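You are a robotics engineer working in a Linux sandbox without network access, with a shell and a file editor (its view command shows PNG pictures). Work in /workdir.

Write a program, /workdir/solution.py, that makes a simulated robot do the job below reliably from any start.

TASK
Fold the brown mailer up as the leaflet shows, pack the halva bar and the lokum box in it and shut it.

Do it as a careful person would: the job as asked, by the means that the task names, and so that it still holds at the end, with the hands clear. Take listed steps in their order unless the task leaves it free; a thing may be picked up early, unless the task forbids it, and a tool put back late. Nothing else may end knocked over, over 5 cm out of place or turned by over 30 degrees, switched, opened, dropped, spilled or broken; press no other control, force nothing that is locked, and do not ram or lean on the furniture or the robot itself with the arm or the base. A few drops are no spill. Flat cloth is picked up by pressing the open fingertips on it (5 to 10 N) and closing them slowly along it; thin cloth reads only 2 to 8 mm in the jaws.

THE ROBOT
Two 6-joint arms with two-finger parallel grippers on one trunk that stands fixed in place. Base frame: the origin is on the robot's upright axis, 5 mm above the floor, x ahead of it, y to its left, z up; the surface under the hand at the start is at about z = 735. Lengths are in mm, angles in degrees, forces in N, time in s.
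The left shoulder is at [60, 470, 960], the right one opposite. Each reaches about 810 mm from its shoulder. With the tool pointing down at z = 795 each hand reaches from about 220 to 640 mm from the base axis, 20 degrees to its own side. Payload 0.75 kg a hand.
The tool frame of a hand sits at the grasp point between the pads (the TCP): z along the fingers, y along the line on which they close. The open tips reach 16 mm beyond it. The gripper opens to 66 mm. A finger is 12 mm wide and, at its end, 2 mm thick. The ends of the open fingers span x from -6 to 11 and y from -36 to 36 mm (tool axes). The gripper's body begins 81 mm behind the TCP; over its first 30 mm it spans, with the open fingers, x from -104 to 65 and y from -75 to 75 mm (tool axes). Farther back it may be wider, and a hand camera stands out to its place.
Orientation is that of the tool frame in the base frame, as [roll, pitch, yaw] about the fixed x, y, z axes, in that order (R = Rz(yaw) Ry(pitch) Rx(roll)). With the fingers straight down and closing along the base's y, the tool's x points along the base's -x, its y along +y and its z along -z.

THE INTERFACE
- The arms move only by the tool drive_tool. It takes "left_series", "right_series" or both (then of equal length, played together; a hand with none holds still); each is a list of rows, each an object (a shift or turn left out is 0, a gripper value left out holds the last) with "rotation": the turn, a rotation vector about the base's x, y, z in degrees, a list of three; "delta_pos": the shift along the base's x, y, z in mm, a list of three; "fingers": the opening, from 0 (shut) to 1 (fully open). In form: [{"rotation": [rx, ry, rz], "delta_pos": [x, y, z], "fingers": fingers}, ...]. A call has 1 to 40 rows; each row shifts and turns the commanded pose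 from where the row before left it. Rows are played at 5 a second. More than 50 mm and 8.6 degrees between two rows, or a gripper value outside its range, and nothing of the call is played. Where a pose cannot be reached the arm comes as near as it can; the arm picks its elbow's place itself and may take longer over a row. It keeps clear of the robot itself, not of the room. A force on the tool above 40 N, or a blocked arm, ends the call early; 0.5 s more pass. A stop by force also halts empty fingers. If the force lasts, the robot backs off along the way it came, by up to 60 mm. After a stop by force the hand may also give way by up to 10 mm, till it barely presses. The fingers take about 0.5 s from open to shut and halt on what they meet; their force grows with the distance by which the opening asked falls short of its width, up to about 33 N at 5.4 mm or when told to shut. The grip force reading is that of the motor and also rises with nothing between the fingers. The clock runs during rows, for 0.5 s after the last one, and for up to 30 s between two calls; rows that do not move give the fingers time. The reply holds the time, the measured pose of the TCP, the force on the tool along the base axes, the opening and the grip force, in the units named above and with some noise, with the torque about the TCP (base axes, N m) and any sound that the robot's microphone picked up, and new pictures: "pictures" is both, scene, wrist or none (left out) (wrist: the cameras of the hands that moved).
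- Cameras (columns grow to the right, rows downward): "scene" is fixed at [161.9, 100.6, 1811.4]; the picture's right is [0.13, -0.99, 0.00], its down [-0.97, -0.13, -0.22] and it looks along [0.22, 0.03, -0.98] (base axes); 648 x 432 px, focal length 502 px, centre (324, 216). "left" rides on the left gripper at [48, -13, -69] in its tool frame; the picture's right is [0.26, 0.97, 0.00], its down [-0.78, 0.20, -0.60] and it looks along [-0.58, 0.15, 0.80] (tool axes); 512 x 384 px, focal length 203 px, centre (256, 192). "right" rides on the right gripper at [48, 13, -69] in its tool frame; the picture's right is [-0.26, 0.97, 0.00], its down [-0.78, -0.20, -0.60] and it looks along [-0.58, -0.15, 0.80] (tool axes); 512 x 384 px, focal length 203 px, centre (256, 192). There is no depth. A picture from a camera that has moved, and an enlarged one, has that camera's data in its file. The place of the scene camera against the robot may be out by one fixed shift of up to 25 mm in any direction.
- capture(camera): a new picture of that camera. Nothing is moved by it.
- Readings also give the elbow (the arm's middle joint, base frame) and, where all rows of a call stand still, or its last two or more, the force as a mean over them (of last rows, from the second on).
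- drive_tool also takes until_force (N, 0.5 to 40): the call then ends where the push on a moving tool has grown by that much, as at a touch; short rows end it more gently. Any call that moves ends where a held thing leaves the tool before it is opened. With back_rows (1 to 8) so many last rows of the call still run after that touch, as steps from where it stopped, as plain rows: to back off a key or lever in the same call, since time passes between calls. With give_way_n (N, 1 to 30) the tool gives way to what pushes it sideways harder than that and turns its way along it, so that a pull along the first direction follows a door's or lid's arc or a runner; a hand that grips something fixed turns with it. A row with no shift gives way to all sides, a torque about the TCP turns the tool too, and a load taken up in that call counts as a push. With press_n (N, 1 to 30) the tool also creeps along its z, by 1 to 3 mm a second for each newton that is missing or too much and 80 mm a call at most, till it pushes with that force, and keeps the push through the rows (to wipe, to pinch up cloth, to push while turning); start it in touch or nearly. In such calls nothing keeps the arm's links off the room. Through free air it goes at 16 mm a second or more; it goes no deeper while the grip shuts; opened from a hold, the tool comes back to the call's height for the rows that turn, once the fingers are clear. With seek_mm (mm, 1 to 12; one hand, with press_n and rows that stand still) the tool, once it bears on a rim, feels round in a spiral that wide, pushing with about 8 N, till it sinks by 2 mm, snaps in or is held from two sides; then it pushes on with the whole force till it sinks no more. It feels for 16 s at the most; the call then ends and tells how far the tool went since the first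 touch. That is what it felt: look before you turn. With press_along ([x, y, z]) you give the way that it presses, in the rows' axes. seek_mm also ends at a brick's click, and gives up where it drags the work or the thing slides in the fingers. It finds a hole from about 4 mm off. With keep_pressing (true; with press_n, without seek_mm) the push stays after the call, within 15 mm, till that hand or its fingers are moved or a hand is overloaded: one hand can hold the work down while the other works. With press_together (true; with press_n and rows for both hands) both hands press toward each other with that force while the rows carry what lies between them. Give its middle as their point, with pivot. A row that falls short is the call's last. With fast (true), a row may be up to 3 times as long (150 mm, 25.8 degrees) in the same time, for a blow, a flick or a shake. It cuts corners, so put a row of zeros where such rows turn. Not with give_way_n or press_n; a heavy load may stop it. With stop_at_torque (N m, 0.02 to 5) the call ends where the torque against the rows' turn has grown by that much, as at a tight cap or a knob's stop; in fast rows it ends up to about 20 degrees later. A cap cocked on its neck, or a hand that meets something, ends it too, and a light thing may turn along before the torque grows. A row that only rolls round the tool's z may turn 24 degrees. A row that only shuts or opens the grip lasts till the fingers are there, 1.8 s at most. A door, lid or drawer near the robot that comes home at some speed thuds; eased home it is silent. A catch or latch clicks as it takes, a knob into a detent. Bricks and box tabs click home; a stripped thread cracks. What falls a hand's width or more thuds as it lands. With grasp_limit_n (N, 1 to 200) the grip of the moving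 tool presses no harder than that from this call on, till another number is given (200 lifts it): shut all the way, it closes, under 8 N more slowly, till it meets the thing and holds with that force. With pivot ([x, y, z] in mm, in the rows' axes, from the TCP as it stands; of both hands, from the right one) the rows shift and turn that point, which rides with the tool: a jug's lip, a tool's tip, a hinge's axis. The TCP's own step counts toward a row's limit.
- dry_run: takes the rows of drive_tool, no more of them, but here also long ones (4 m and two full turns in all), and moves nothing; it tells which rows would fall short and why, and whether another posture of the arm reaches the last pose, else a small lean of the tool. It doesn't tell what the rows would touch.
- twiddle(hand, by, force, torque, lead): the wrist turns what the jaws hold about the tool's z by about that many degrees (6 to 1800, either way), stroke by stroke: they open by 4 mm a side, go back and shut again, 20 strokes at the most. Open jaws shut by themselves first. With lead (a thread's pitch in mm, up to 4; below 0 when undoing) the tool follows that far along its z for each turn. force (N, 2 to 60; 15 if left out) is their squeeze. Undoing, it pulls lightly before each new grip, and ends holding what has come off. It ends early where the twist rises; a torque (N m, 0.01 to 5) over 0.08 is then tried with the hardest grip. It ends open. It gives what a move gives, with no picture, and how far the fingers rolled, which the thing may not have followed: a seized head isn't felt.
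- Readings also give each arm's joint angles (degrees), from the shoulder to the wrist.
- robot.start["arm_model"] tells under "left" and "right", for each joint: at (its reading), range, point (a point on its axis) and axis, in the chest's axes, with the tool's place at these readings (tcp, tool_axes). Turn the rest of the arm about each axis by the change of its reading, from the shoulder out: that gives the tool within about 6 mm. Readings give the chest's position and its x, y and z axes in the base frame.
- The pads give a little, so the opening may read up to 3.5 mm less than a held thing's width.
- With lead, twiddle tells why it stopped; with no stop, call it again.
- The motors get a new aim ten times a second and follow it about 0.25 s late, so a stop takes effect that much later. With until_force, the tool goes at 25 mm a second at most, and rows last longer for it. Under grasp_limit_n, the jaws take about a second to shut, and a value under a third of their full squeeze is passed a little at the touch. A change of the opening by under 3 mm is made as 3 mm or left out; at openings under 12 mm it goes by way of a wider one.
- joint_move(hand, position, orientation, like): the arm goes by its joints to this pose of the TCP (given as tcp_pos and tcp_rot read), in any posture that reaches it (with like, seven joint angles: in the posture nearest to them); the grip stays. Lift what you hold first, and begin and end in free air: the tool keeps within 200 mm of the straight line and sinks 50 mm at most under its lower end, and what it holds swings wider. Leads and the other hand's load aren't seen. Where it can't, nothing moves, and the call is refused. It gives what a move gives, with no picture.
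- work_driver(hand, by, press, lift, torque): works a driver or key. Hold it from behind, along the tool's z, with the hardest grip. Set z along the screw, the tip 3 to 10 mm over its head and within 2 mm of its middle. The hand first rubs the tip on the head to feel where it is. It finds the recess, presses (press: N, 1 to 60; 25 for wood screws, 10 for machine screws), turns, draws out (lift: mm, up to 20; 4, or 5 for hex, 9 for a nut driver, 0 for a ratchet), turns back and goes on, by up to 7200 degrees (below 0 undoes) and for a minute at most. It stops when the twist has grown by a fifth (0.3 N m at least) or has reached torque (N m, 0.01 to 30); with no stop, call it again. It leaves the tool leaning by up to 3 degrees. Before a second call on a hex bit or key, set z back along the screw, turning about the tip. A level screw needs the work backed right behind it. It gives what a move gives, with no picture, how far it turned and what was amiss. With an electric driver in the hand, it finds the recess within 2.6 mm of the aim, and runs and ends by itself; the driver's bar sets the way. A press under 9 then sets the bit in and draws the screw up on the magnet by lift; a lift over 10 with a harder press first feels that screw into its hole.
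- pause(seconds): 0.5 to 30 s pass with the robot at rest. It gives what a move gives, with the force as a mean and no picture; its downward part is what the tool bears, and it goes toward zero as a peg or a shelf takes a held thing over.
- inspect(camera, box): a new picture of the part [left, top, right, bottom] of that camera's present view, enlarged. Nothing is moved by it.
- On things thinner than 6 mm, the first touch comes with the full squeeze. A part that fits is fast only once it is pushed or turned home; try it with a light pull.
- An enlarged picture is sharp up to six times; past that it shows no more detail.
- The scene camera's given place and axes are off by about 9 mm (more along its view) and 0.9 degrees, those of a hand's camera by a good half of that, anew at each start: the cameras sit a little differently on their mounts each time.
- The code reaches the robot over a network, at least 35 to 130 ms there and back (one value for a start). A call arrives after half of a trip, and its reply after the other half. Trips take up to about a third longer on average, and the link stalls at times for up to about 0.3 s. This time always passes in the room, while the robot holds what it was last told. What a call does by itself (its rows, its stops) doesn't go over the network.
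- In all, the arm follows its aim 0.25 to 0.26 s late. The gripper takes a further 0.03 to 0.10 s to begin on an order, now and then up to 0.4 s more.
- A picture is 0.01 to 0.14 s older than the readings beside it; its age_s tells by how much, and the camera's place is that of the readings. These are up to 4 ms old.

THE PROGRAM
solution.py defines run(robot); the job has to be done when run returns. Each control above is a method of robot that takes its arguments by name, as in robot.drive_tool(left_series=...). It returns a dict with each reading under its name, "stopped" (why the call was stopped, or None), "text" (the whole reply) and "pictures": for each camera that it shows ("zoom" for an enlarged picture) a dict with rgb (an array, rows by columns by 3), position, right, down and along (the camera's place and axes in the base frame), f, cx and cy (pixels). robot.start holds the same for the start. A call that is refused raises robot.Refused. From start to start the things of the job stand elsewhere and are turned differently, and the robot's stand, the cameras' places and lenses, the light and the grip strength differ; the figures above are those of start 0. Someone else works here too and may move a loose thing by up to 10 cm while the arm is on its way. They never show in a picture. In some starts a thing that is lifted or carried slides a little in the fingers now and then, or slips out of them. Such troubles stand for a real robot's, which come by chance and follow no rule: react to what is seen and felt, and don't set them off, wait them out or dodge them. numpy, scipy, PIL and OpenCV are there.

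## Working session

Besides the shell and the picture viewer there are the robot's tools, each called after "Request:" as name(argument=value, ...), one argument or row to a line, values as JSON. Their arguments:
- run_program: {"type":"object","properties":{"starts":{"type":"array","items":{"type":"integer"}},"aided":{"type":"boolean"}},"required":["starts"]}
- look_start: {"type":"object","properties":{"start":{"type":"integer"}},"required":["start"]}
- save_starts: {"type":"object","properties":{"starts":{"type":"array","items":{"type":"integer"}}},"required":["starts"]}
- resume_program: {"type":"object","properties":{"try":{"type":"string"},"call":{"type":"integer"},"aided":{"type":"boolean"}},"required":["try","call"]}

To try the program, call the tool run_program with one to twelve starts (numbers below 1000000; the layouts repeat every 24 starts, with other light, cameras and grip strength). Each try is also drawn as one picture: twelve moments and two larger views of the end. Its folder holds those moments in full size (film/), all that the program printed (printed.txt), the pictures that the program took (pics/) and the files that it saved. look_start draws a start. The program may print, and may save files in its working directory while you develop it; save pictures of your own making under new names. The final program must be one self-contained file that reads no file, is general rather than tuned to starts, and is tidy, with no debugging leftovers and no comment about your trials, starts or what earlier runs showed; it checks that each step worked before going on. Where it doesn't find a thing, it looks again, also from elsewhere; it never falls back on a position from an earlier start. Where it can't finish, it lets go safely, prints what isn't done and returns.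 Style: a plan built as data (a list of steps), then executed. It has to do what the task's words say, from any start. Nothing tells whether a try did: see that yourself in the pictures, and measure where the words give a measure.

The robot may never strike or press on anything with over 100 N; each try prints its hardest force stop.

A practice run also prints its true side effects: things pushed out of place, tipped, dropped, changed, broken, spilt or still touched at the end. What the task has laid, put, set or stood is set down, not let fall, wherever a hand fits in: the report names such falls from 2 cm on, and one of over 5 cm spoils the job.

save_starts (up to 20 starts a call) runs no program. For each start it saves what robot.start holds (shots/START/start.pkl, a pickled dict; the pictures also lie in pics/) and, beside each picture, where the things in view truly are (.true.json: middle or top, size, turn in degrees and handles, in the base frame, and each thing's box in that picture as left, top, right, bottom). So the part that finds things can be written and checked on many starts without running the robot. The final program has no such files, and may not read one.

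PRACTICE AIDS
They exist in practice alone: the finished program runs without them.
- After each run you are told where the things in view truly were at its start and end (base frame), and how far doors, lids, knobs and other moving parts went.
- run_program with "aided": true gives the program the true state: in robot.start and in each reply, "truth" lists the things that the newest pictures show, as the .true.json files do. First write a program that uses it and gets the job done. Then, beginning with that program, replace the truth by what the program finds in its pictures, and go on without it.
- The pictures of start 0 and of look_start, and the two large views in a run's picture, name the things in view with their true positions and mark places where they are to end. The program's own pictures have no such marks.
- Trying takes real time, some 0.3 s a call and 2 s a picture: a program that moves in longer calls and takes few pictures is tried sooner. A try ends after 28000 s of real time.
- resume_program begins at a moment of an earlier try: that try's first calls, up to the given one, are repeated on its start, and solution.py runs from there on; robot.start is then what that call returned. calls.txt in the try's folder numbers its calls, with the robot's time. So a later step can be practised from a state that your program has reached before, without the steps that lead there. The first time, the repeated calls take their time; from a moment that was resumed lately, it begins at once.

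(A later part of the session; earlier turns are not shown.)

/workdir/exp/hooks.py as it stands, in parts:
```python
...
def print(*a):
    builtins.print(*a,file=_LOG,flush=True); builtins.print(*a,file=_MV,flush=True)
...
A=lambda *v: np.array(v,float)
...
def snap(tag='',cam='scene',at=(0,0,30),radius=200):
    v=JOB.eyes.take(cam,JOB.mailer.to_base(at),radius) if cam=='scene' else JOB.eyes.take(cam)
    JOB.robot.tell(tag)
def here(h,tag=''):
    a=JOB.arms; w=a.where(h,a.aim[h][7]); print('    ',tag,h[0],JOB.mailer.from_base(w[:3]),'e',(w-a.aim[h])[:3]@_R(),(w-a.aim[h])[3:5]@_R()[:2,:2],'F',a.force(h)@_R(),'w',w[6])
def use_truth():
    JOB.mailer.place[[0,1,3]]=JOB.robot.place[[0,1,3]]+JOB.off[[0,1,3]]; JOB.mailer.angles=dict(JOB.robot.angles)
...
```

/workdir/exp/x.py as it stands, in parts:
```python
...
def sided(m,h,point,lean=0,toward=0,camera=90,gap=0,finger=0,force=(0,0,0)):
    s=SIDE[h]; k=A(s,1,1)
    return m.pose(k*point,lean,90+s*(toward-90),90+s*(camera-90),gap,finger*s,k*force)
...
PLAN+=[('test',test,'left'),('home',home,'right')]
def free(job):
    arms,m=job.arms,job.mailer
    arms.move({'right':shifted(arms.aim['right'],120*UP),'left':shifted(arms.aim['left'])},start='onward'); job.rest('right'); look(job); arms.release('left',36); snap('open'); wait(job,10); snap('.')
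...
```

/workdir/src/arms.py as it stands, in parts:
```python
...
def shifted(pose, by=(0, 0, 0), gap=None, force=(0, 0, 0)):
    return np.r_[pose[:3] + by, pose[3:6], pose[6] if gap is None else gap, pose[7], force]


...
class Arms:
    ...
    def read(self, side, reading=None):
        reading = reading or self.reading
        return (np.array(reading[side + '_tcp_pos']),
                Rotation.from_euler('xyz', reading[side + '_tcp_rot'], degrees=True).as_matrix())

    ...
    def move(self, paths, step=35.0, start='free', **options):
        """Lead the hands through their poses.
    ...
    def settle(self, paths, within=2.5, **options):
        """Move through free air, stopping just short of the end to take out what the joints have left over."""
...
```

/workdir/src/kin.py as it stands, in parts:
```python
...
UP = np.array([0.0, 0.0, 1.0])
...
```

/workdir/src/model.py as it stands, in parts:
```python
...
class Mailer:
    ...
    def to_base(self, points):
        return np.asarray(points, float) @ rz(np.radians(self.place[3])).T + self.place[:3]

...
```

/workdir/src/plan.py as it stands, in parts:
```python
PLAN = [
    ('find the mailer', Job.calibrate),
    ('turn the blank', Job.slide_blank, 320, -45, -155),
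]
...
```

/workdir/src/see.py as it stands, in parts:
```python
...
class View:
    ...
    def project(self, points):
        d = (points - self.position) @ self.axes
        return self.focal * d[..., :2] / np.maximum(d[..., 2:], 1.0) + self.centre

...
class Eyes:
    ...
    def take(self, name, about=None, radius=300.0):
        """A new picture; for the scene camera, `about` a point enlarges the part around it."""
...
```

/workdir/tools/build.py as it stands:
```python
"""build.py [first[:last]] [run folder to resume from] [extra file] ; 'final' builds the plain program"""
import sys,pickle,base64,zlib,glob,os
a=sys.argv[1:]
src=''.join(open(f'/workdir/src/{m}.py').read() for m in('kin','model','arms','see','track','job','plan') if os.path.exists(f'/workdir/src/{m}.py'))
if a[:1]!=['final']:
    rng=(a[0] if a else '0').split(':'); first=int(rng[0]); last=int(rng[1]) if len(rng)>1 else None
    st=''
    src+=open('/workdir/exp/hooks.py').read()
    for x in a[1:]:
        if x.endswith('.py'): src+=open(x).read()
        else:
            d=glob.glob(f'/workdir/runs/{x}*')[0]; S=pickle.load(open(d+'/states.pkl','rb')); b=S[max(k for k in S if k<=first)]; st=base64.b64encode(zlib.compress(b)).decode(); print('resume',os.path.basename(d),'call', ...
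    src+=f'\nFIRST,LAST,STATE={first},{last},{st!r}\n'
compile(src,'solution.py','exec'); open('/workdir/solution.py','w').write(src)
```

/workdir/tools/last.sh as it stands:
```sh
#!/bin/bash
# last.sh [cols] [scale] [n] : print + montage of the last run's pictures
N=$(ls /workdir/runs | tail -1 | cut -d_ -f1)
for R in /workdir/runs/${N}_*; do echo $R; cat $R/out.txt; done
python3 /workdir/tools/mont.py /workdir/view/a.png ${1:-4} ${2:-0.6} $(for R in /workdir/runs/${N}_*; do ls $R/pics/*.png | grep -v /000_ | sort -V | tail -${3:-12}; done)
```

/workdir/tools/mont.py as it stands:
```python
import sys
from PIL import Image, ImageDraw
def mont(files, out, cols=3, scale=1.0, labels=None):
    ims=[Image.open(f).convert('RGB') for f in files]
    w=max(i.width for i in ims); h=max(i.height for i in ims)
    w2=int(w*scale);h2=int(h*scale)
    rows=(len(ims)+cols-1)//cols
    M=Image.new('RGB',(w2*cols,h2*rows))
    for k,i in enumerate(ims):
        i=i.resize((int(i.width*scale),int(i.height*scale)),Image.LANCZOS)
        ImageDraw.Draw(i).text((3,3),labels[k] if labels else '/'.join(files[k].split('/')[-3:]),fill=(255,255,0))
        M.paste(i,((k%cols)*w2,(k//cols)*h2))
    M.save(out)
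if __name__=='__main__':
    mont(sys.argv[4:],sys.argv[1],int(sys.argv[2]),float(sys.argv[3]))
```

```bash
cd /workdir && python3 - <<'E'
s=open('exp/x.py').read()
s=s[:s.index('def free(')]+'''def ang(h): print('   ',[JOB.robot.angles[f'{h} {k}'] for k in('outer','top','inner')])
def free(job):
    arms,m=job.arms,job.mailer; h='right'; use_truth(); ang(h)
    arms.move({'right':shifted(arms.aim['right'],120*UP)},start='onward')
    def peek():
        arms.move({h:[sided(m,h,(105,0,110),0,0,180,66),sided(m,h,(100,0,70),0,0,180,66)]}); snap('peek',h); ang(h)
        v=job.eyes.take(h); c=v.project(m.to_base(A(91,0,0))); job.robot.inspect(camera=h,box=[int(c[0]-72),int(c[1]-54),int(c[0]+72),int(c[1]+54)])
    peek()
    R=lambda z,f=0: sided(m,h,(92,0,z),15,-90,90,0,0,(0,0,-f))
    arms.move({h:sided(m,h,(130,-20,160),0,0,180,66)}); arms.move({h:R(160)}); arms.settle({h:[R(120),R(70)]})
    for f in (6,12,20): arms.move({h:[R(64,f)]},start='onward',step=5); here(h); snap(str(f),h); ang(h)
    arms.move({h:[R(66),R(160)]},start='onward'); snap('.',h); ang(h); arms.move({h:sided(m,h,(130,-20,160),0,0,180,66)}); peek()
PLAN+=[('free',free)]
'''
open('exp/x.py','w').write(s)
E
python3 tools/build.py 16 069 exp/x.py
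```

```text
resume 069_start22 call 297
```

Request:
resume_program(
  try="069_start22",
  call=297,
  aided=true,
)

```text
start 22: the program ran to its end; ended at 657 s after 26 calls; force stops 0; side effects: sweet box left side is still touched; sweet box left inner is still touched; sweet box right dust is still touched; picture: runs/070_start22/film.png
truly, at the start (base frame, mm): brown mailer middle [330.0, -123.0, 743.0], turned -112.0 degrees; halva bar middle [325.0, 365.0, 750.0], turned 23.0 degrees; brown mailer inside top [333.0, -125.0, 744.0], turned -112.0 degrees; lokum box middle [337.0, -503.0, 751.0], turned -94.0 degrees; brown mailer left outer wall middle [378.0, -4.0, 743.0], turned to -0.0 degrees (shut 90.0, open 0.0); brown mailer left wall top middle [391.0, 28.0, 743.0], turned to 0.0 degrees (shut 90.0, open 0.0); brown mailer left front ear middle [294.0, 22.0, 743.0], turned to -0.0 degrees (shut 90.0, open 0.0); brown mailer left inner wall middle [404.0, 59.0, 743.0], turned to 0.0 degrees (shut 90.0, open 0.0); brown mailer right lid wing middle [453.0, -292.0, 743.0], turned to 0.0 degrees (shut 90.0, open 0.0); brown mailer right back ear middle [365.0, -269.0, 743.0], turned to 0.0 degrees (shut 90.0, open 0.0); brown mailer left back ear middle [457.0, -44.0, 743.0], turned to 0.0 degrees (shut 90.0, open 0.0); brown mailer right outer wall middle [281.0, -242.0, 743.0], turned to -0.0 degrees (shut 90.0, open 0.0); brown mailer right wall top middle [268.0, -274.0, 743.0], turned to 0.0 degrees (shut 90.0, open 0.0); brown mailer lid middle [494.0, -190.0, 743.0], turned to -0.0 degrees (shut 90.0, open 0.0); brown mailer front wall middle [247.0, -89.0, 743.0], turned to 0.0 degrees (shut 90.0, open 0.0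); brown mailer back wall middle [413.0, -157.0, 743.0], turned to -0.0 degrees (shut 90.0, open 0.0)
truly, at the end (base frame, mm): brown mailer middle [361.0, -42.0, 743.0], turned -87.0 degrees; halva bar middle [325.0, 365.0, 750.0], turned 23.0 degrees; brown mailer inside top [365.0, -42.0, 744.0], turned -87.0 degrees; lokum box middle [337.0, -503.0, 751.0], turned -94.0 degrees; brown mailer left inner wall middle [357.0, 50.0, 776.0], turned to 112.4 degrees (shut 90.0, open 0.0); brown mailer left outer wall middle [356.0, 56.0, 773.0], turned to 90.2 degrees (shut 90.0, open 0.0); brown mailer left wall top middle [357.0, 52.0, 805.0], turned to 67.5 degrees (shut 90.0, open 0.0); brown mailer right wall top middle [365.0, -137.0, 805.0], turned to 69.8 degrees (shut 90.0, open 0.0); brown mailer right inner wall middle [365.0, -132.0, 776.0], turned to 106.8 degrees (shut 90.0, open 0.0); brown mailer right outer wall middle [365.0, -141.0, 773.0], turned to 89.7 degrees (shut 90.0, open 0.0); brown mailer right back ear middle [401.0, -136.0, 775.0], turned to 89.5 degrees (shut 90.0, open 0.0); brown mailer right lid wing middle [437.0, -148.0, 861.0], turned to 0.1 degrees (shut 90.0, open 0.0); brown mailer right front ear middle [333.0, -139.0, 772.0], turned to 89.5 degrees (shut 90.0, open 0.0); brown mailer front wall middle [302.0, -45.0, 773.0], turned to 90.8 degrees (shut 90.0, open 0.0); brown mailer left lid wing middle [428.0, 70.0, 861.0], turned to -0.9 degrees (shut 90.0, open 0.0); brown mailer back wall middle [423.0, -39.0, 773.0], turned to 83.8 degrees (shut 90.0, open 0.0)
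truly, parts that move: brown mailer left outer wall turns from 90 (shut) to 0 (open) degrees: -0 at the start, -0 to 90.3 on the way, 90.2 at the end; brown mailer left wall top turns from 90 (shut) to 0 (open) degrees: 0 at the start, 0 to 67.7 on the way, 67.5 at the end; brown mailer left front ear turns from 90 (shut) to 0 (open) degrees: -0 at the start, -0 to 89.7 on the way, 89.7 at the end; brown mailer left inner wall turns from 90 (shut) to 0 (open) degrees: 0 at the start, 0 to 112.6 on the way, 112.4 at the end; brown mailer right lid wing turns from 90 (shut) to 0 (open) degrees: 0 at the start, 0 to 0.4 on the way, 0.1 at the end; brown mailer right back ear turns from 90 (shut) to 0 (open) degrees: 0 at the start, 0 to 90.1 on the way, 89.5 at the end; brown mailer left back ear turns from 90 (shut) to 0 (open) degrees: 0 at the start, 0 to 89.8 on the way, 89.8 at the end; brown mailer right outer wall turns from 90 (shut) to 0 (open) degrees: -0 at the start, -0 to 90.4 on the way, 89.7 at the end
```

```bash
cd /workdir && bash tools/last.sh 4 0.8 12 | tail -20
```

```text
/workdir/runs/070_start22
== 16 free (call 298, 608.2 s)
    [89.9, 69.5, 109.0]
302   TRUE peek [361. -42. 743. -87.]  front=91 back=85 flap=-3? LfEa=90? LbEa=90? LOu=90 LTo=68 LIn=112 RfEa=90 RbEa=90 ROu=90 RTo=70 RIn=108
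    [89.8, 69.6, 108.5]
      r [93.7 -1.3 65.2] e [ 1.7 -1.3  1.2] [-0.1  0. ] F [ 2.7 -2.4 14.2] w 0.0
311   TRUE 6 [361. -42. 743. -87.]  front=91 back=85?
    [89.8, 70.2, 107.1]
      r [93.8 -1.3 65.1] e [ 1.8 -1.3  1.1] [-0.1  0.1] F [ 0.9 -0.2 17.3] w 0.0
313   TRUE 12 [361. -42. 743. -87.]  front=91 back=85?
    [89.7, 70.3, 107.0]
      r [93.7 -1.3 64.9] e [ 1.7 -1.3  0.9] [-0.2  0.1] F [-0.1 -0.9 25.1] w 0.0
315   TRUE 20 [361. -42. 743. -87.]  front=91 back=85? RIn=107
    [89.8, 70.5, 106.8]
317   TRUE . [361. -42. 743. -87.]  front=91 back=85
    [89.8, 69.8, 107.3]
321   TRUE peek [361. -42. 743. -87.]  front=91 back=84
    [89.7, 69.8, 106.8]
end 323 656.4
```

View /workdir/view/a.png

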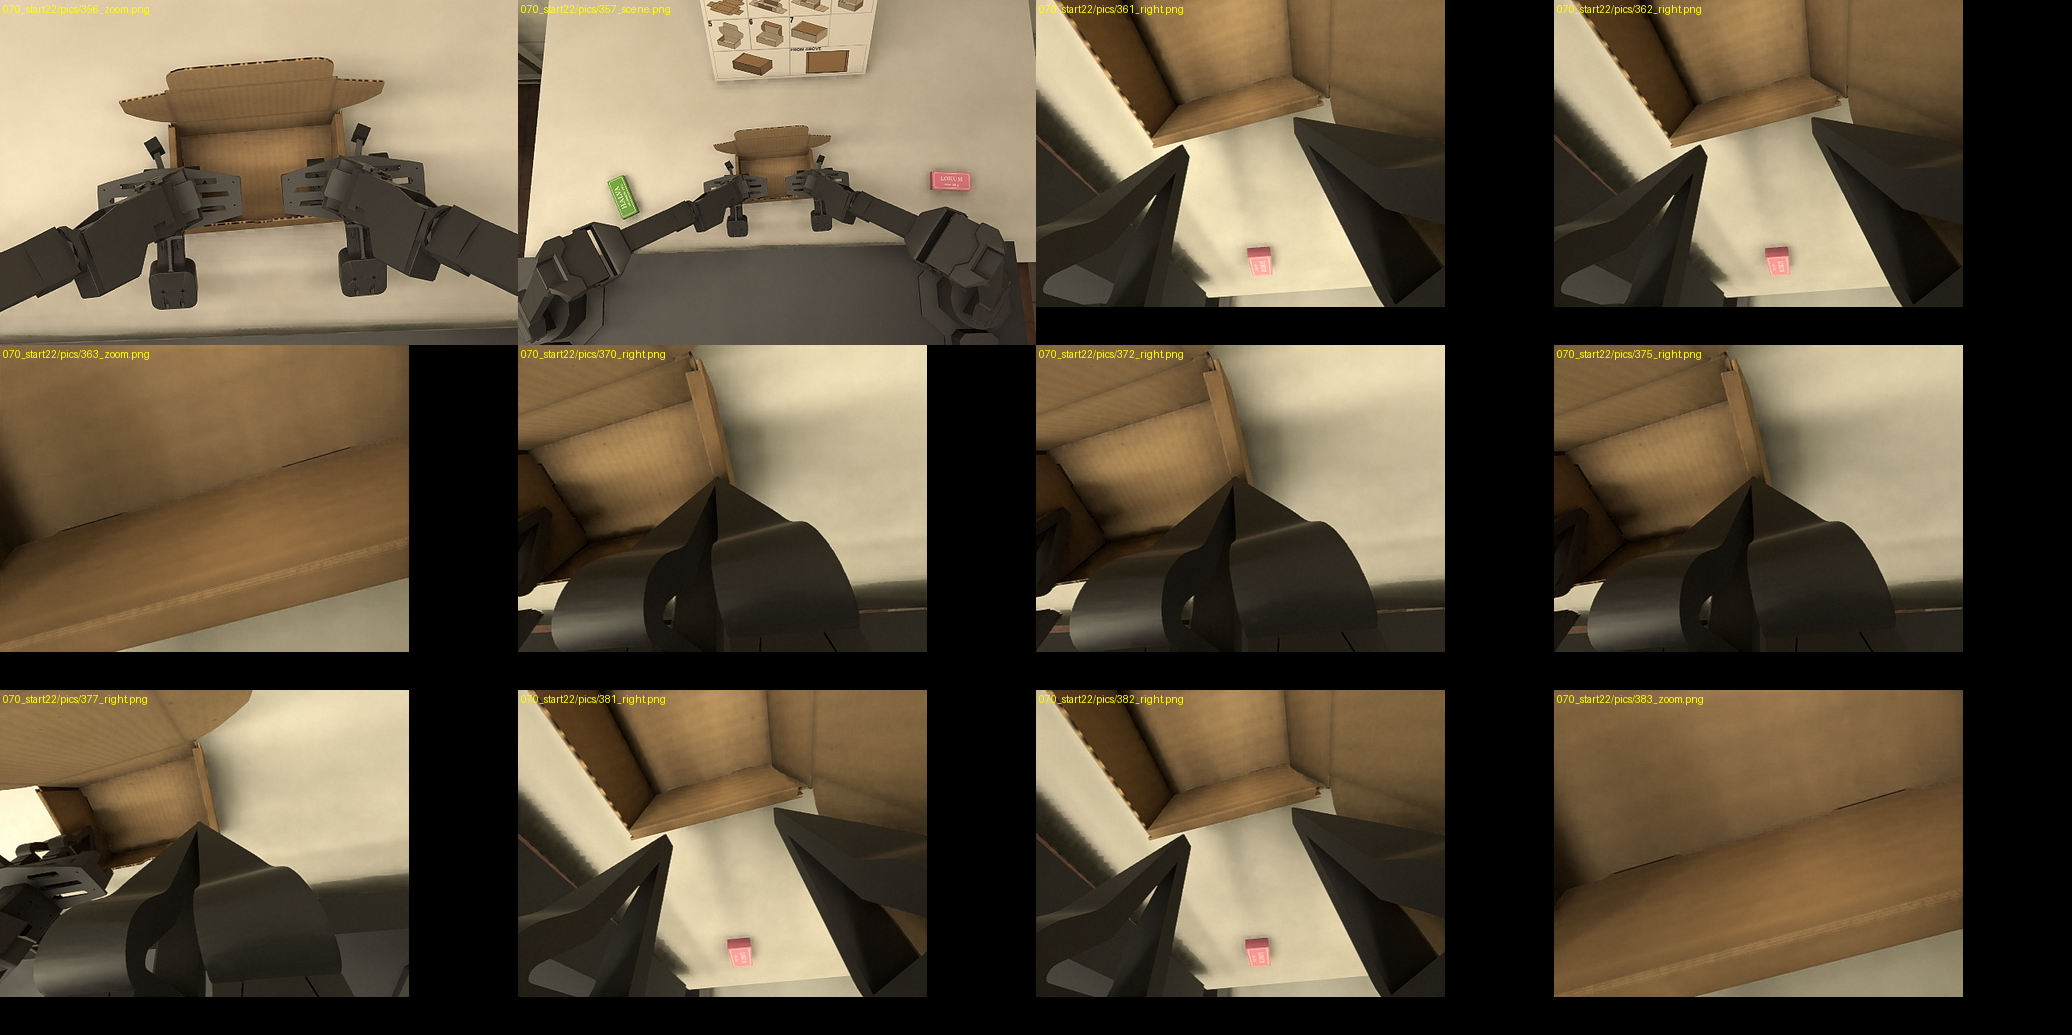

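```bash
cd /workdir; ls; wc -l src/* exp/* tools/*
```

```text
exp
pics
runs
shots
solution.py
src
start0
tools
view
   191 src/arms.py
    98 src/job.py
    96 src/kin.py
   108 src/model.py
    12 src/plan.py
   282 src/see.py
    83 exp/dev.py
    51 exp/e1.py
    16 exp/e2.py
    22 exp/e3.py
    71 exp/hooks.py
    48 exp/kin_old.py
   122 exp/t.py
   162 exp/x.py
    70 exp/x_44.py
   117 exp/x_52.py
   126 exp/x_57.py
   125 exp/x_60.py
    28 exp/x_front.py
    51 exp/x_old25.py
    79 exp/x_old35.py
    21 exp/x_pinch.py
    58 exp/xa.py
    65 exp/y.py
    16 tools/an1.py
    24 tools/an2.py
    32 tools/an3.py
    14 tools/build.py
    58 tools/cal1.py
    24 tools/cal2.py
    13 tools/cal3.py
    42 tools/cal4.py
    12 tools/col.py
    14 tools/common.py
    21 tools/fric.py
    16 tools/g1.py
    16 tools/g2.py
    14 tools/g3.py
    45 tools/geo.py
     5 tools/last.sh
    15 tools/mont.py
    17 tools/rect.py
    21 tools/sag.py
     8 tools/sag2.py
    19 tools/sag3.py
     8 tools/sag4.py
    20 tools/stiff.py
    27 tools/stiff2.py
    24 tools/stiff3.py
    16 tools/stiff4.py
    13 tools/top.py
  2656 total
```

```bash
cd /workdir; cat exp/x.py
```

```text
def look(job,cam='scene'):
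    snap('',cam,radius=300 if job.mailer['back']<30 else 200); use_truth()
def wait(job,t=9): job.arms.reading=job.robot.pause(seconds=t)
def pinch(job,h,name,camera,along,L,top=58,press=14):
  for _ in range(4):
    arms=job.arms; a=job.mailer[name]
    if a>22: return
    S=Section(job.mailer,name,camera,along); E=L*np.cos(np.radians(a)); g=min(OPEN,E+7)
    arms.settle({h:[S.pose(A(E+4,90),2.6,g,1),S.pose(A(E+4,TABLE+5),2.6,g,1)]})
    arms.move({h:[S.pose(A(E+4,TABLE),2.6,g,1),S.pose(A(E+3,TABLE),2.6,g,1,(0,-press))]},start='onward')
    gap=arms.clamp(h,20,E-6); ff=arms.reading[h+'_finger_force']
    at=S.of(arms.where(h,-S.camera)[:3]); out=S.of(arms.where(h,S.camera)[:3])
    def P(l,gap=gap,f=press,up=0): return S.pose(at+A(0,up+2*np.sin(np.radians(-l))),l,gap,-1,(0,-f))
    arms.aim[h]=P(2.6)
    try:
        arms.move({h:[P(l) for l in (1,-1,-6,-20,a-top+3)]},start='onward'); snap('top',h)
        print('pinch',at,out,gap,ff,arms.reading[h+'_width'],arms.reading[h+'_finger_force'],arms.force(h))
        arms.move({h:P(a-35)},start='onward')
    except Trouble: pass
    arms.release(h,OPEN)
    arms.move({h:[P(a-30,OPEN,0),P(a-20,OPEN,0,12),P(0,OPEN,0,90)]},start='onward'); look(job,h)
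  raise Trouble('flat')
def slide(job):
    job.slide_blank(350,-50,-162); job.off=job.mailer.place-job.robot.place; job.off[3]=wrap(job.off[3]); print(job.off)
def lift(job):
    pinch(job,'right','front',1,35,61); pinch(job,'right','flap',-1,35,55); job.rest('right')
def wall(place): return Section(Mailer(place),'front',1,35,-10)
def held(place,a,r=38,gap=3,force=(0,0)):
    return wall(place).pose(polar(r,a),90-a,gap,0,force)
def front(job):
    look(job); assert job.mailer['front']>20; arms,m=job.arms,job.mailer; h='left'; z=m.place[2]
    arms.settle({h:[shifted(held(m.place,36,90,44),60*UP),held(m.place,36,80,44),held(m.place,36,38,30)]})
    arms.aim[h][6]=arms.clamp(h,33); here(h,'grip')
    p0,p1,p2=m.place.copy(),A(345,150,z,-172),A(345,-30,z,-172)
    arms.move({h:[held(p0+(p1-p0)*k,a,force=(0,-f)) for k,a,f in ((0,45,2),(.25,60,3),(.5,75,3),(.75,90,4),(1,105,4),(1,120,4),(1,140,5),(1,149,6))]},start='onward'); m.place=p1; here(h); wait(job); snap('folded')
    arms.move({h:[held(p1+(p2-p1)*k,a,force=(0,-f)) for k,a,f in ((0,120,3),(.2,100,2),(.5,88,1),(1,86,0))]},start='onward'); m.place=p2; here(h); snap('carried')
    job.p2=p2.copy()
def back(job):
    look(job); arms,m=job.arms,job.mailer; h='right'; r=24
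    S=Section(m,'flap',-1,35)
    arms.settle({h:[S.pose(A(70,110),52,44),S.pose(polar(75,36),52,44),S.pose(polar(r,38),52,24)]})
    arms.aim[h][6]=arms.clamp(h,33); here(h,'grip')
    S=Section(m,'back',-1,35); L=arms.aim['left']
    def P(t,H):
        b=np.interp(t,(0,15,30,60),(36,12,-6,-20))
        return S.pose(polar(177,t)+polar(r,t+b)-A(H*2.5*np.sin(np.radians(t))**2,0),90-t-b,3,0,(-H,0))
    inward=heading(m.place[3]+90)
    for ts in (((8,0),(18,1),(30,2),(45,3),(60,4),(78,4.3),(98,4.2)),((78,2.6),(62,1.3),(54,0))):
        arms.move({h:[P(*t) for t in ts],'left':[shifted(L,force=t[1]*inward) for t in ts]},start='onward'); snap(str(ts[-1]),radius=260)
        if ts[-1][1]: wait(job,7)
    arms.release(h,40); arms.move({h:S.pose(polar(265,50),52,40)}); snap('free',radius=260)
def over(job):
    look(job); arms,m=job.arms,job.mailer; h='right'
    S=Section(m,'back',-1,35)
    def F(t,k): return k*polar(min(crease(190,t),6.8*(t-44))/60,t+105)
    def P(t,k=1): return S.pose(polar(np.interp(t,(90,140),(76,62)),t)+polar(4,t-90),np.interp(t,(70,100,160),(70,50,15)),0,0,F(t,k))
    def Q(t,k=1): return held(job.p2,np.interp(t,(85,120),(90,52)),38,force=(F(t,k)[0],0))
    arms.move({h:[S.pose(A(200,130),53),S.pose(A(170,25),53),S.pose(A(80,20),55),S.pose(A(56,56),70)]}); snap('under',radius=260)
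    for ts in ((60,72,85,100,112,120,128),):
        arms.move({h:[P(t) for t in ts],'left':[Q(t) for t in ts]},start='onward',step=12); here(h); snap(str(ts[-1]),radius=260)
    wait(job); ts=(120,110,100,80)
    arms.move({h:[P(t,max(0,(t-80)/55)) for t in ts]+[S.pose(A(100,100),60)],'left':[Q(t,max(0,(t-80)/55)) for t in ts]},start='onward',step=12); snap('free',radius=260)
    job.rest(h)
def carry(job):
    arms,m=job.arms,job.mailer; h='left'; p2=job.p2; p3=A(355,0,p2[2],-90)
    arms.move({h:[held(p2+(p3-p2)*k,88,38) for k in np.linspace(.2,1,5)]},start='onward'); m.place=p3
    arms.release(h,30); arms.move({h:held(p3,88,160,30)}); job.rest(h); look(job)

def sided(m,h,point,lean=0,toward=0,camera=90,gap=0,finger=0,force=(0,0,0)):
    s=SIDE[h]; k=A(s,1,1)
    return m.pose(k*point,lean,90+s*(toward-90),90+s*(camera-90),gap,finger*s,k*force)
def hold(job,h,pose,force=22):
    arms=job.arms
    arms.settle({h:[shifted(pose,110*UP),shifted(pose,4*UP)]}); arms.move({h:[pose,shifted(pose,force=-force*UP)]},start='onward'); here(h,'hold')
def unhold(job,h):
    arms=job.arms; p=arms.aim[h]
    arms.move({h:[shifted(p),shifted(p,10*UP),shifted(p,110*UP)]},start='onward')
def sidelift(job):
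    look(job)
    for h in SIDE:
        pinch(job,h,h+' inner',SIDE[h],-5,57.8); job.rest(h)
    look(job)
def ears(job,h,top):
    look(job); arms,m=job.arms,job.mailer; o=OTHER[h]; s=SIDE[h]
    hold(job,o,sided(m,h,(-38,-5,TOP+1.5),20,180,0,66),21)
    for wall,e in (('back',1),('front',-1)):
        name=f'{h} {wall} ear'
        def P(a,k=1,out=0):
            R,t=panel_frames({wall:np.interp(a,(0,50),(m[wall],90)),name:a})[name]
            p=R@A(s*(95+38),e*(59+np.interp(a,(0,140),(24,13))),-7-out)+t
            f=k*min(1,a/30)*1.6*R[:,2]
            return sided(m,h,p*A(s,1,1),*((40,-18*max(a,0)/140) if e>0 else (35,10)),-20,force=f*A(s,1,1))
        arms.settle({h:[shifted(P(0,0,28),90*UP+45*s*heading(m.place[3])),shifted(P(0,0,28),35*s*heading(m.place[3])),P(0,0,28)]},within=4)
        arms.move({h:[P(a) for a in np.linspace(0,top,7)]},start='onward',step=15); wait(job); snap(str(top))
        arms.move({h:[P(top-25,.5),P(top-50,0),P(68,0),shifted(P(68,0),80*UP)]},start='onward'); snap('rest')
    unhold(job,o); job.rest()
def W(m,h,p,l,g,t=0,f=(0,0),y=-3,cam=1): return Section(m,h+' outer',cam*SIDE[h],y,t).pose(A(*p),l,g,-1,f)
def E(m,o,a,v=21,g=3,f=0):
    e=m[o+' back ear']; y,z=A(59,0)+polar(v,min(a,92))+polar(34,min(a,92)+90)
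    return sided(m,o,(95+34*np.cos(np.radians(e)),y,z),a-65,-e,180-e,g,0,(0,0,-f))
def grip_ear(job,o):
    look(job); arms,m=job.arms,job.mailer; a=m['back']; p=E(m,o,a,21,30)
    arms.settle({o:[shifted(p,130*UP-40*heading(m.place[3]+90)),shifted(p,50*UP-15*heading(m.place[3]+90)),p]}); arms.aim[o][6]=arms.clamp(o,33); here(o)
    arms.move({o:[E(m,o,(a+82)/2,f=5),E(m,o,82,f=12)]},start='onward',step=12); here(o); job.seat=E(m,o,93,f=14)
def G(m,o,a,r,g,f=(0,0),up=0):
    s=SIDE[o]; return Section(m,'front',-s,35*s,20*s).pose(polar(r,a)+A(-up*up/236,up),90-a,g,0,f)
def raise_side(job,h):
    look(job); arms,m=job.arms,job.mailer; o=OTHER[h]; a=m['front']
    out=-45*np.cos(np.radians(a))*heading(m.place[3]+90)
    arms.settle({o:[shifted(G(m,o,90,150,44),out),shifted(G(m,o,90,50,44),out),G(m,o,90,28,40)]}); arms.aim[o][6]=arms.clamp(o,33)
    m.place[[0,1,3]]=355,35*SIDE[h],-90
    P=lambda p,l,f=(0,0),y=-28: W(m,h,p,l,0,0,f,y,-1)
    arms.move({o:G(m,o,88,28,3,up=52)},start='onward',step=15); here(o); snap('lifted')
    arms.settle({h:[P((160,130),42),P((146,9),42)]})
    arms.move({h:[P((114,9),42),P((105,30),45)]},start='onward',step=15); snap('under')
    arms.move({o:[G(m,o,89,28,3),G(m,o,90,28,3,(0,-12))]},start='onward'); here(o); snap('down'); use_truth()
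    arms.move({h:[P((85,60),48,y=-15),P((50,89),48,(-1,0),-10),P((-6,103),48,(-2,0),-10)]},start='onward',step=15); here(h); snap('.')
    arms.move({h:[P((60,100),48,y=-10),P((110,100),48,y=-10),P((130,160),40,y=-10)],o:G(m,o,90,28,3)},start='onward'); snap('.')
    arms.release(o,36); arms.move({o:G(m,o,90,155,36)},start='onward'); job.rest()
def let_go(job,o):
    arms,m=job.arms,job.mailer
    arms.move({o:shifted(arms.aim[o])},start='onward'); arms.release(o,30); arms.move({o:shifted(arms.aim[o],135*UP-40*heading(m.place[3]+90))},start='onward'); job.rest(o)
def nudge(job,h):
    arms,m=job.arms,job.mailer
    F=lambda x,y,z=48,f=0: sided(m,h,(x,y,z),30,0,-20,force=(0,f,0))
    arms.move({h:[F(120,-95,150),F(55,-95,110),F(55,-95)]}); arms.move({h:F(55,-66,f=1.5)},start='onward',step=15); snap('in')
    arms.move({h:[F(55,-95),F(55,-95,110),F(120,-95,150)]},start='onward'); job.rest(h); look(job)
def home(job,h):
    look(job); arms,m=job.arms,job.mailer; o=OTHER[h]; P=lambda *a: W(m,h,*a)
    arms.settle({h:[P((135,150),15,0,-15),P((125,50),15,0,-15)]})
    for path in ([P((88,66),15,0,-15),P((50,90),15,15,-15,(-1,0))],[P((4,100),20,35,-15,(-1,0)),P((-30,93),22,58,-15,(-2,-1))],None,[P((-46,69),18,54,-15,(-1,-2))],
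                 [P((-48,45),8,52,-15,(0,-2)),P((-42,25),3,45,-15,(0,-2))],[P((-33,16),0,36,-15,(0,-2)),P((-26,12),0,28,-15,(0,-1))]):
        arms.move({h:path} if path else {o:job.seat if h=='left' else arms.aim[o]},start='onward',step=10); here(h); snap('.')
    print(arms.clamp(h,33)); snap('.')
    here(h); arms.move({h:P((-9,14),0,11,-15,(0,2))},start='onward',step=6); here(h); snap('.'); snap('.',h)
    arms.move({h:P((-9,13),0,11,-15)},start='onward',step=6); arms.release(h,36); snap('open')
PLAN[1:]=[('slide',slide),('lift',lift),('lift',lift),('front',front),('back',back),('over',over),('carry',carry)]
PLAN+=[('ears',ears,'left',151),('ears',ears,'right',151)]
PLAN+=[('raise',raise_side,'right'),('raise',raise_side,'left'),('grip',grip_ear,'right'),('home',home,'left')]
def test(job,h):
    arms,m=job.arms,job.mailer; o=OTHER[h]; use_truth(); P=lambda *a: W(m,h,*a)
    arms.move({o:E(m,o,88,f=6)},start='onward',step=6)
    print(arms.clamp(h,18)); arms.aim[h]=P((-8,22),0,9,-15); arms.move({h:P((-8,22),0,9,-15,(0,-10))},start='onward')
    let_go(job,o); look(job)
    F=lambda x,y,z=48,f=0: sided(m,o,(x,y,z),30,0,-20,force=(0,f,0))
    arms.move({o:[F(120,-95,150),F(40,-95,110),F(40,-95)]}); arms.move({o:[F(40,-68),F(40,-64,f=5)]},start='onward',step=15); here(o); snap('in',o)
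    arms.clamp(h,33)
    arms.move({o:[F(40,-95),F(40,-95,110),F(120,-95,150)]},start='onward'); snap('out',o); job.rest(o)
PLAN+=[('test',test,'left'),('home',home,'right')]
def ang(h): print('   ',[JOB.robot.angles[f'{h} {k}'] for k in('outer','top','inner')])
def free(job):
    arms,m=job.arms,job.mailer; h='right'; use_truth(); ang(h)
    arms.move({'right':shifted(arms.aim['right'],120*UP)},start='onward')
    def peek():
        arms.move({h:[sided(m,h,(105,0,110),0,0,180,66),sided(m,h,(100,0,70),0,0,180,66)]}); snap('peek',h); ang(h)
        v=job.eyes.take(h); c=v.project(m.to_base(A(91,0,0))); job.robot.inspect(camera=h,box=[int(c[0]-72),int(c[1]-54),int(c[0]+72),int(c[1]+54)])
    peek()
    R=lambda z,f=0: sided(m,h,(92,0,z),15,-90,90,0,0,(0,0,-f))
    arms.move({h:sided(m,h,(130,-20,160),0,0,180,66)}); arms.move({h:R(160)}); arms.settle({h:[R(120),R(70)]})
    for f in (6,12,20): arms.move({h:[R(64,f)]},start='onward',step=5); here(h); snap(str(f),h); ang(h)
    arms.move({h:[R(66),R(160)]},start='onward'); snap('.',h); ang(h); arms.move({h:sided(m,h,(130,-20,160),0,0,180,66)}); peek()
PLAN+=[('free',free)]
```

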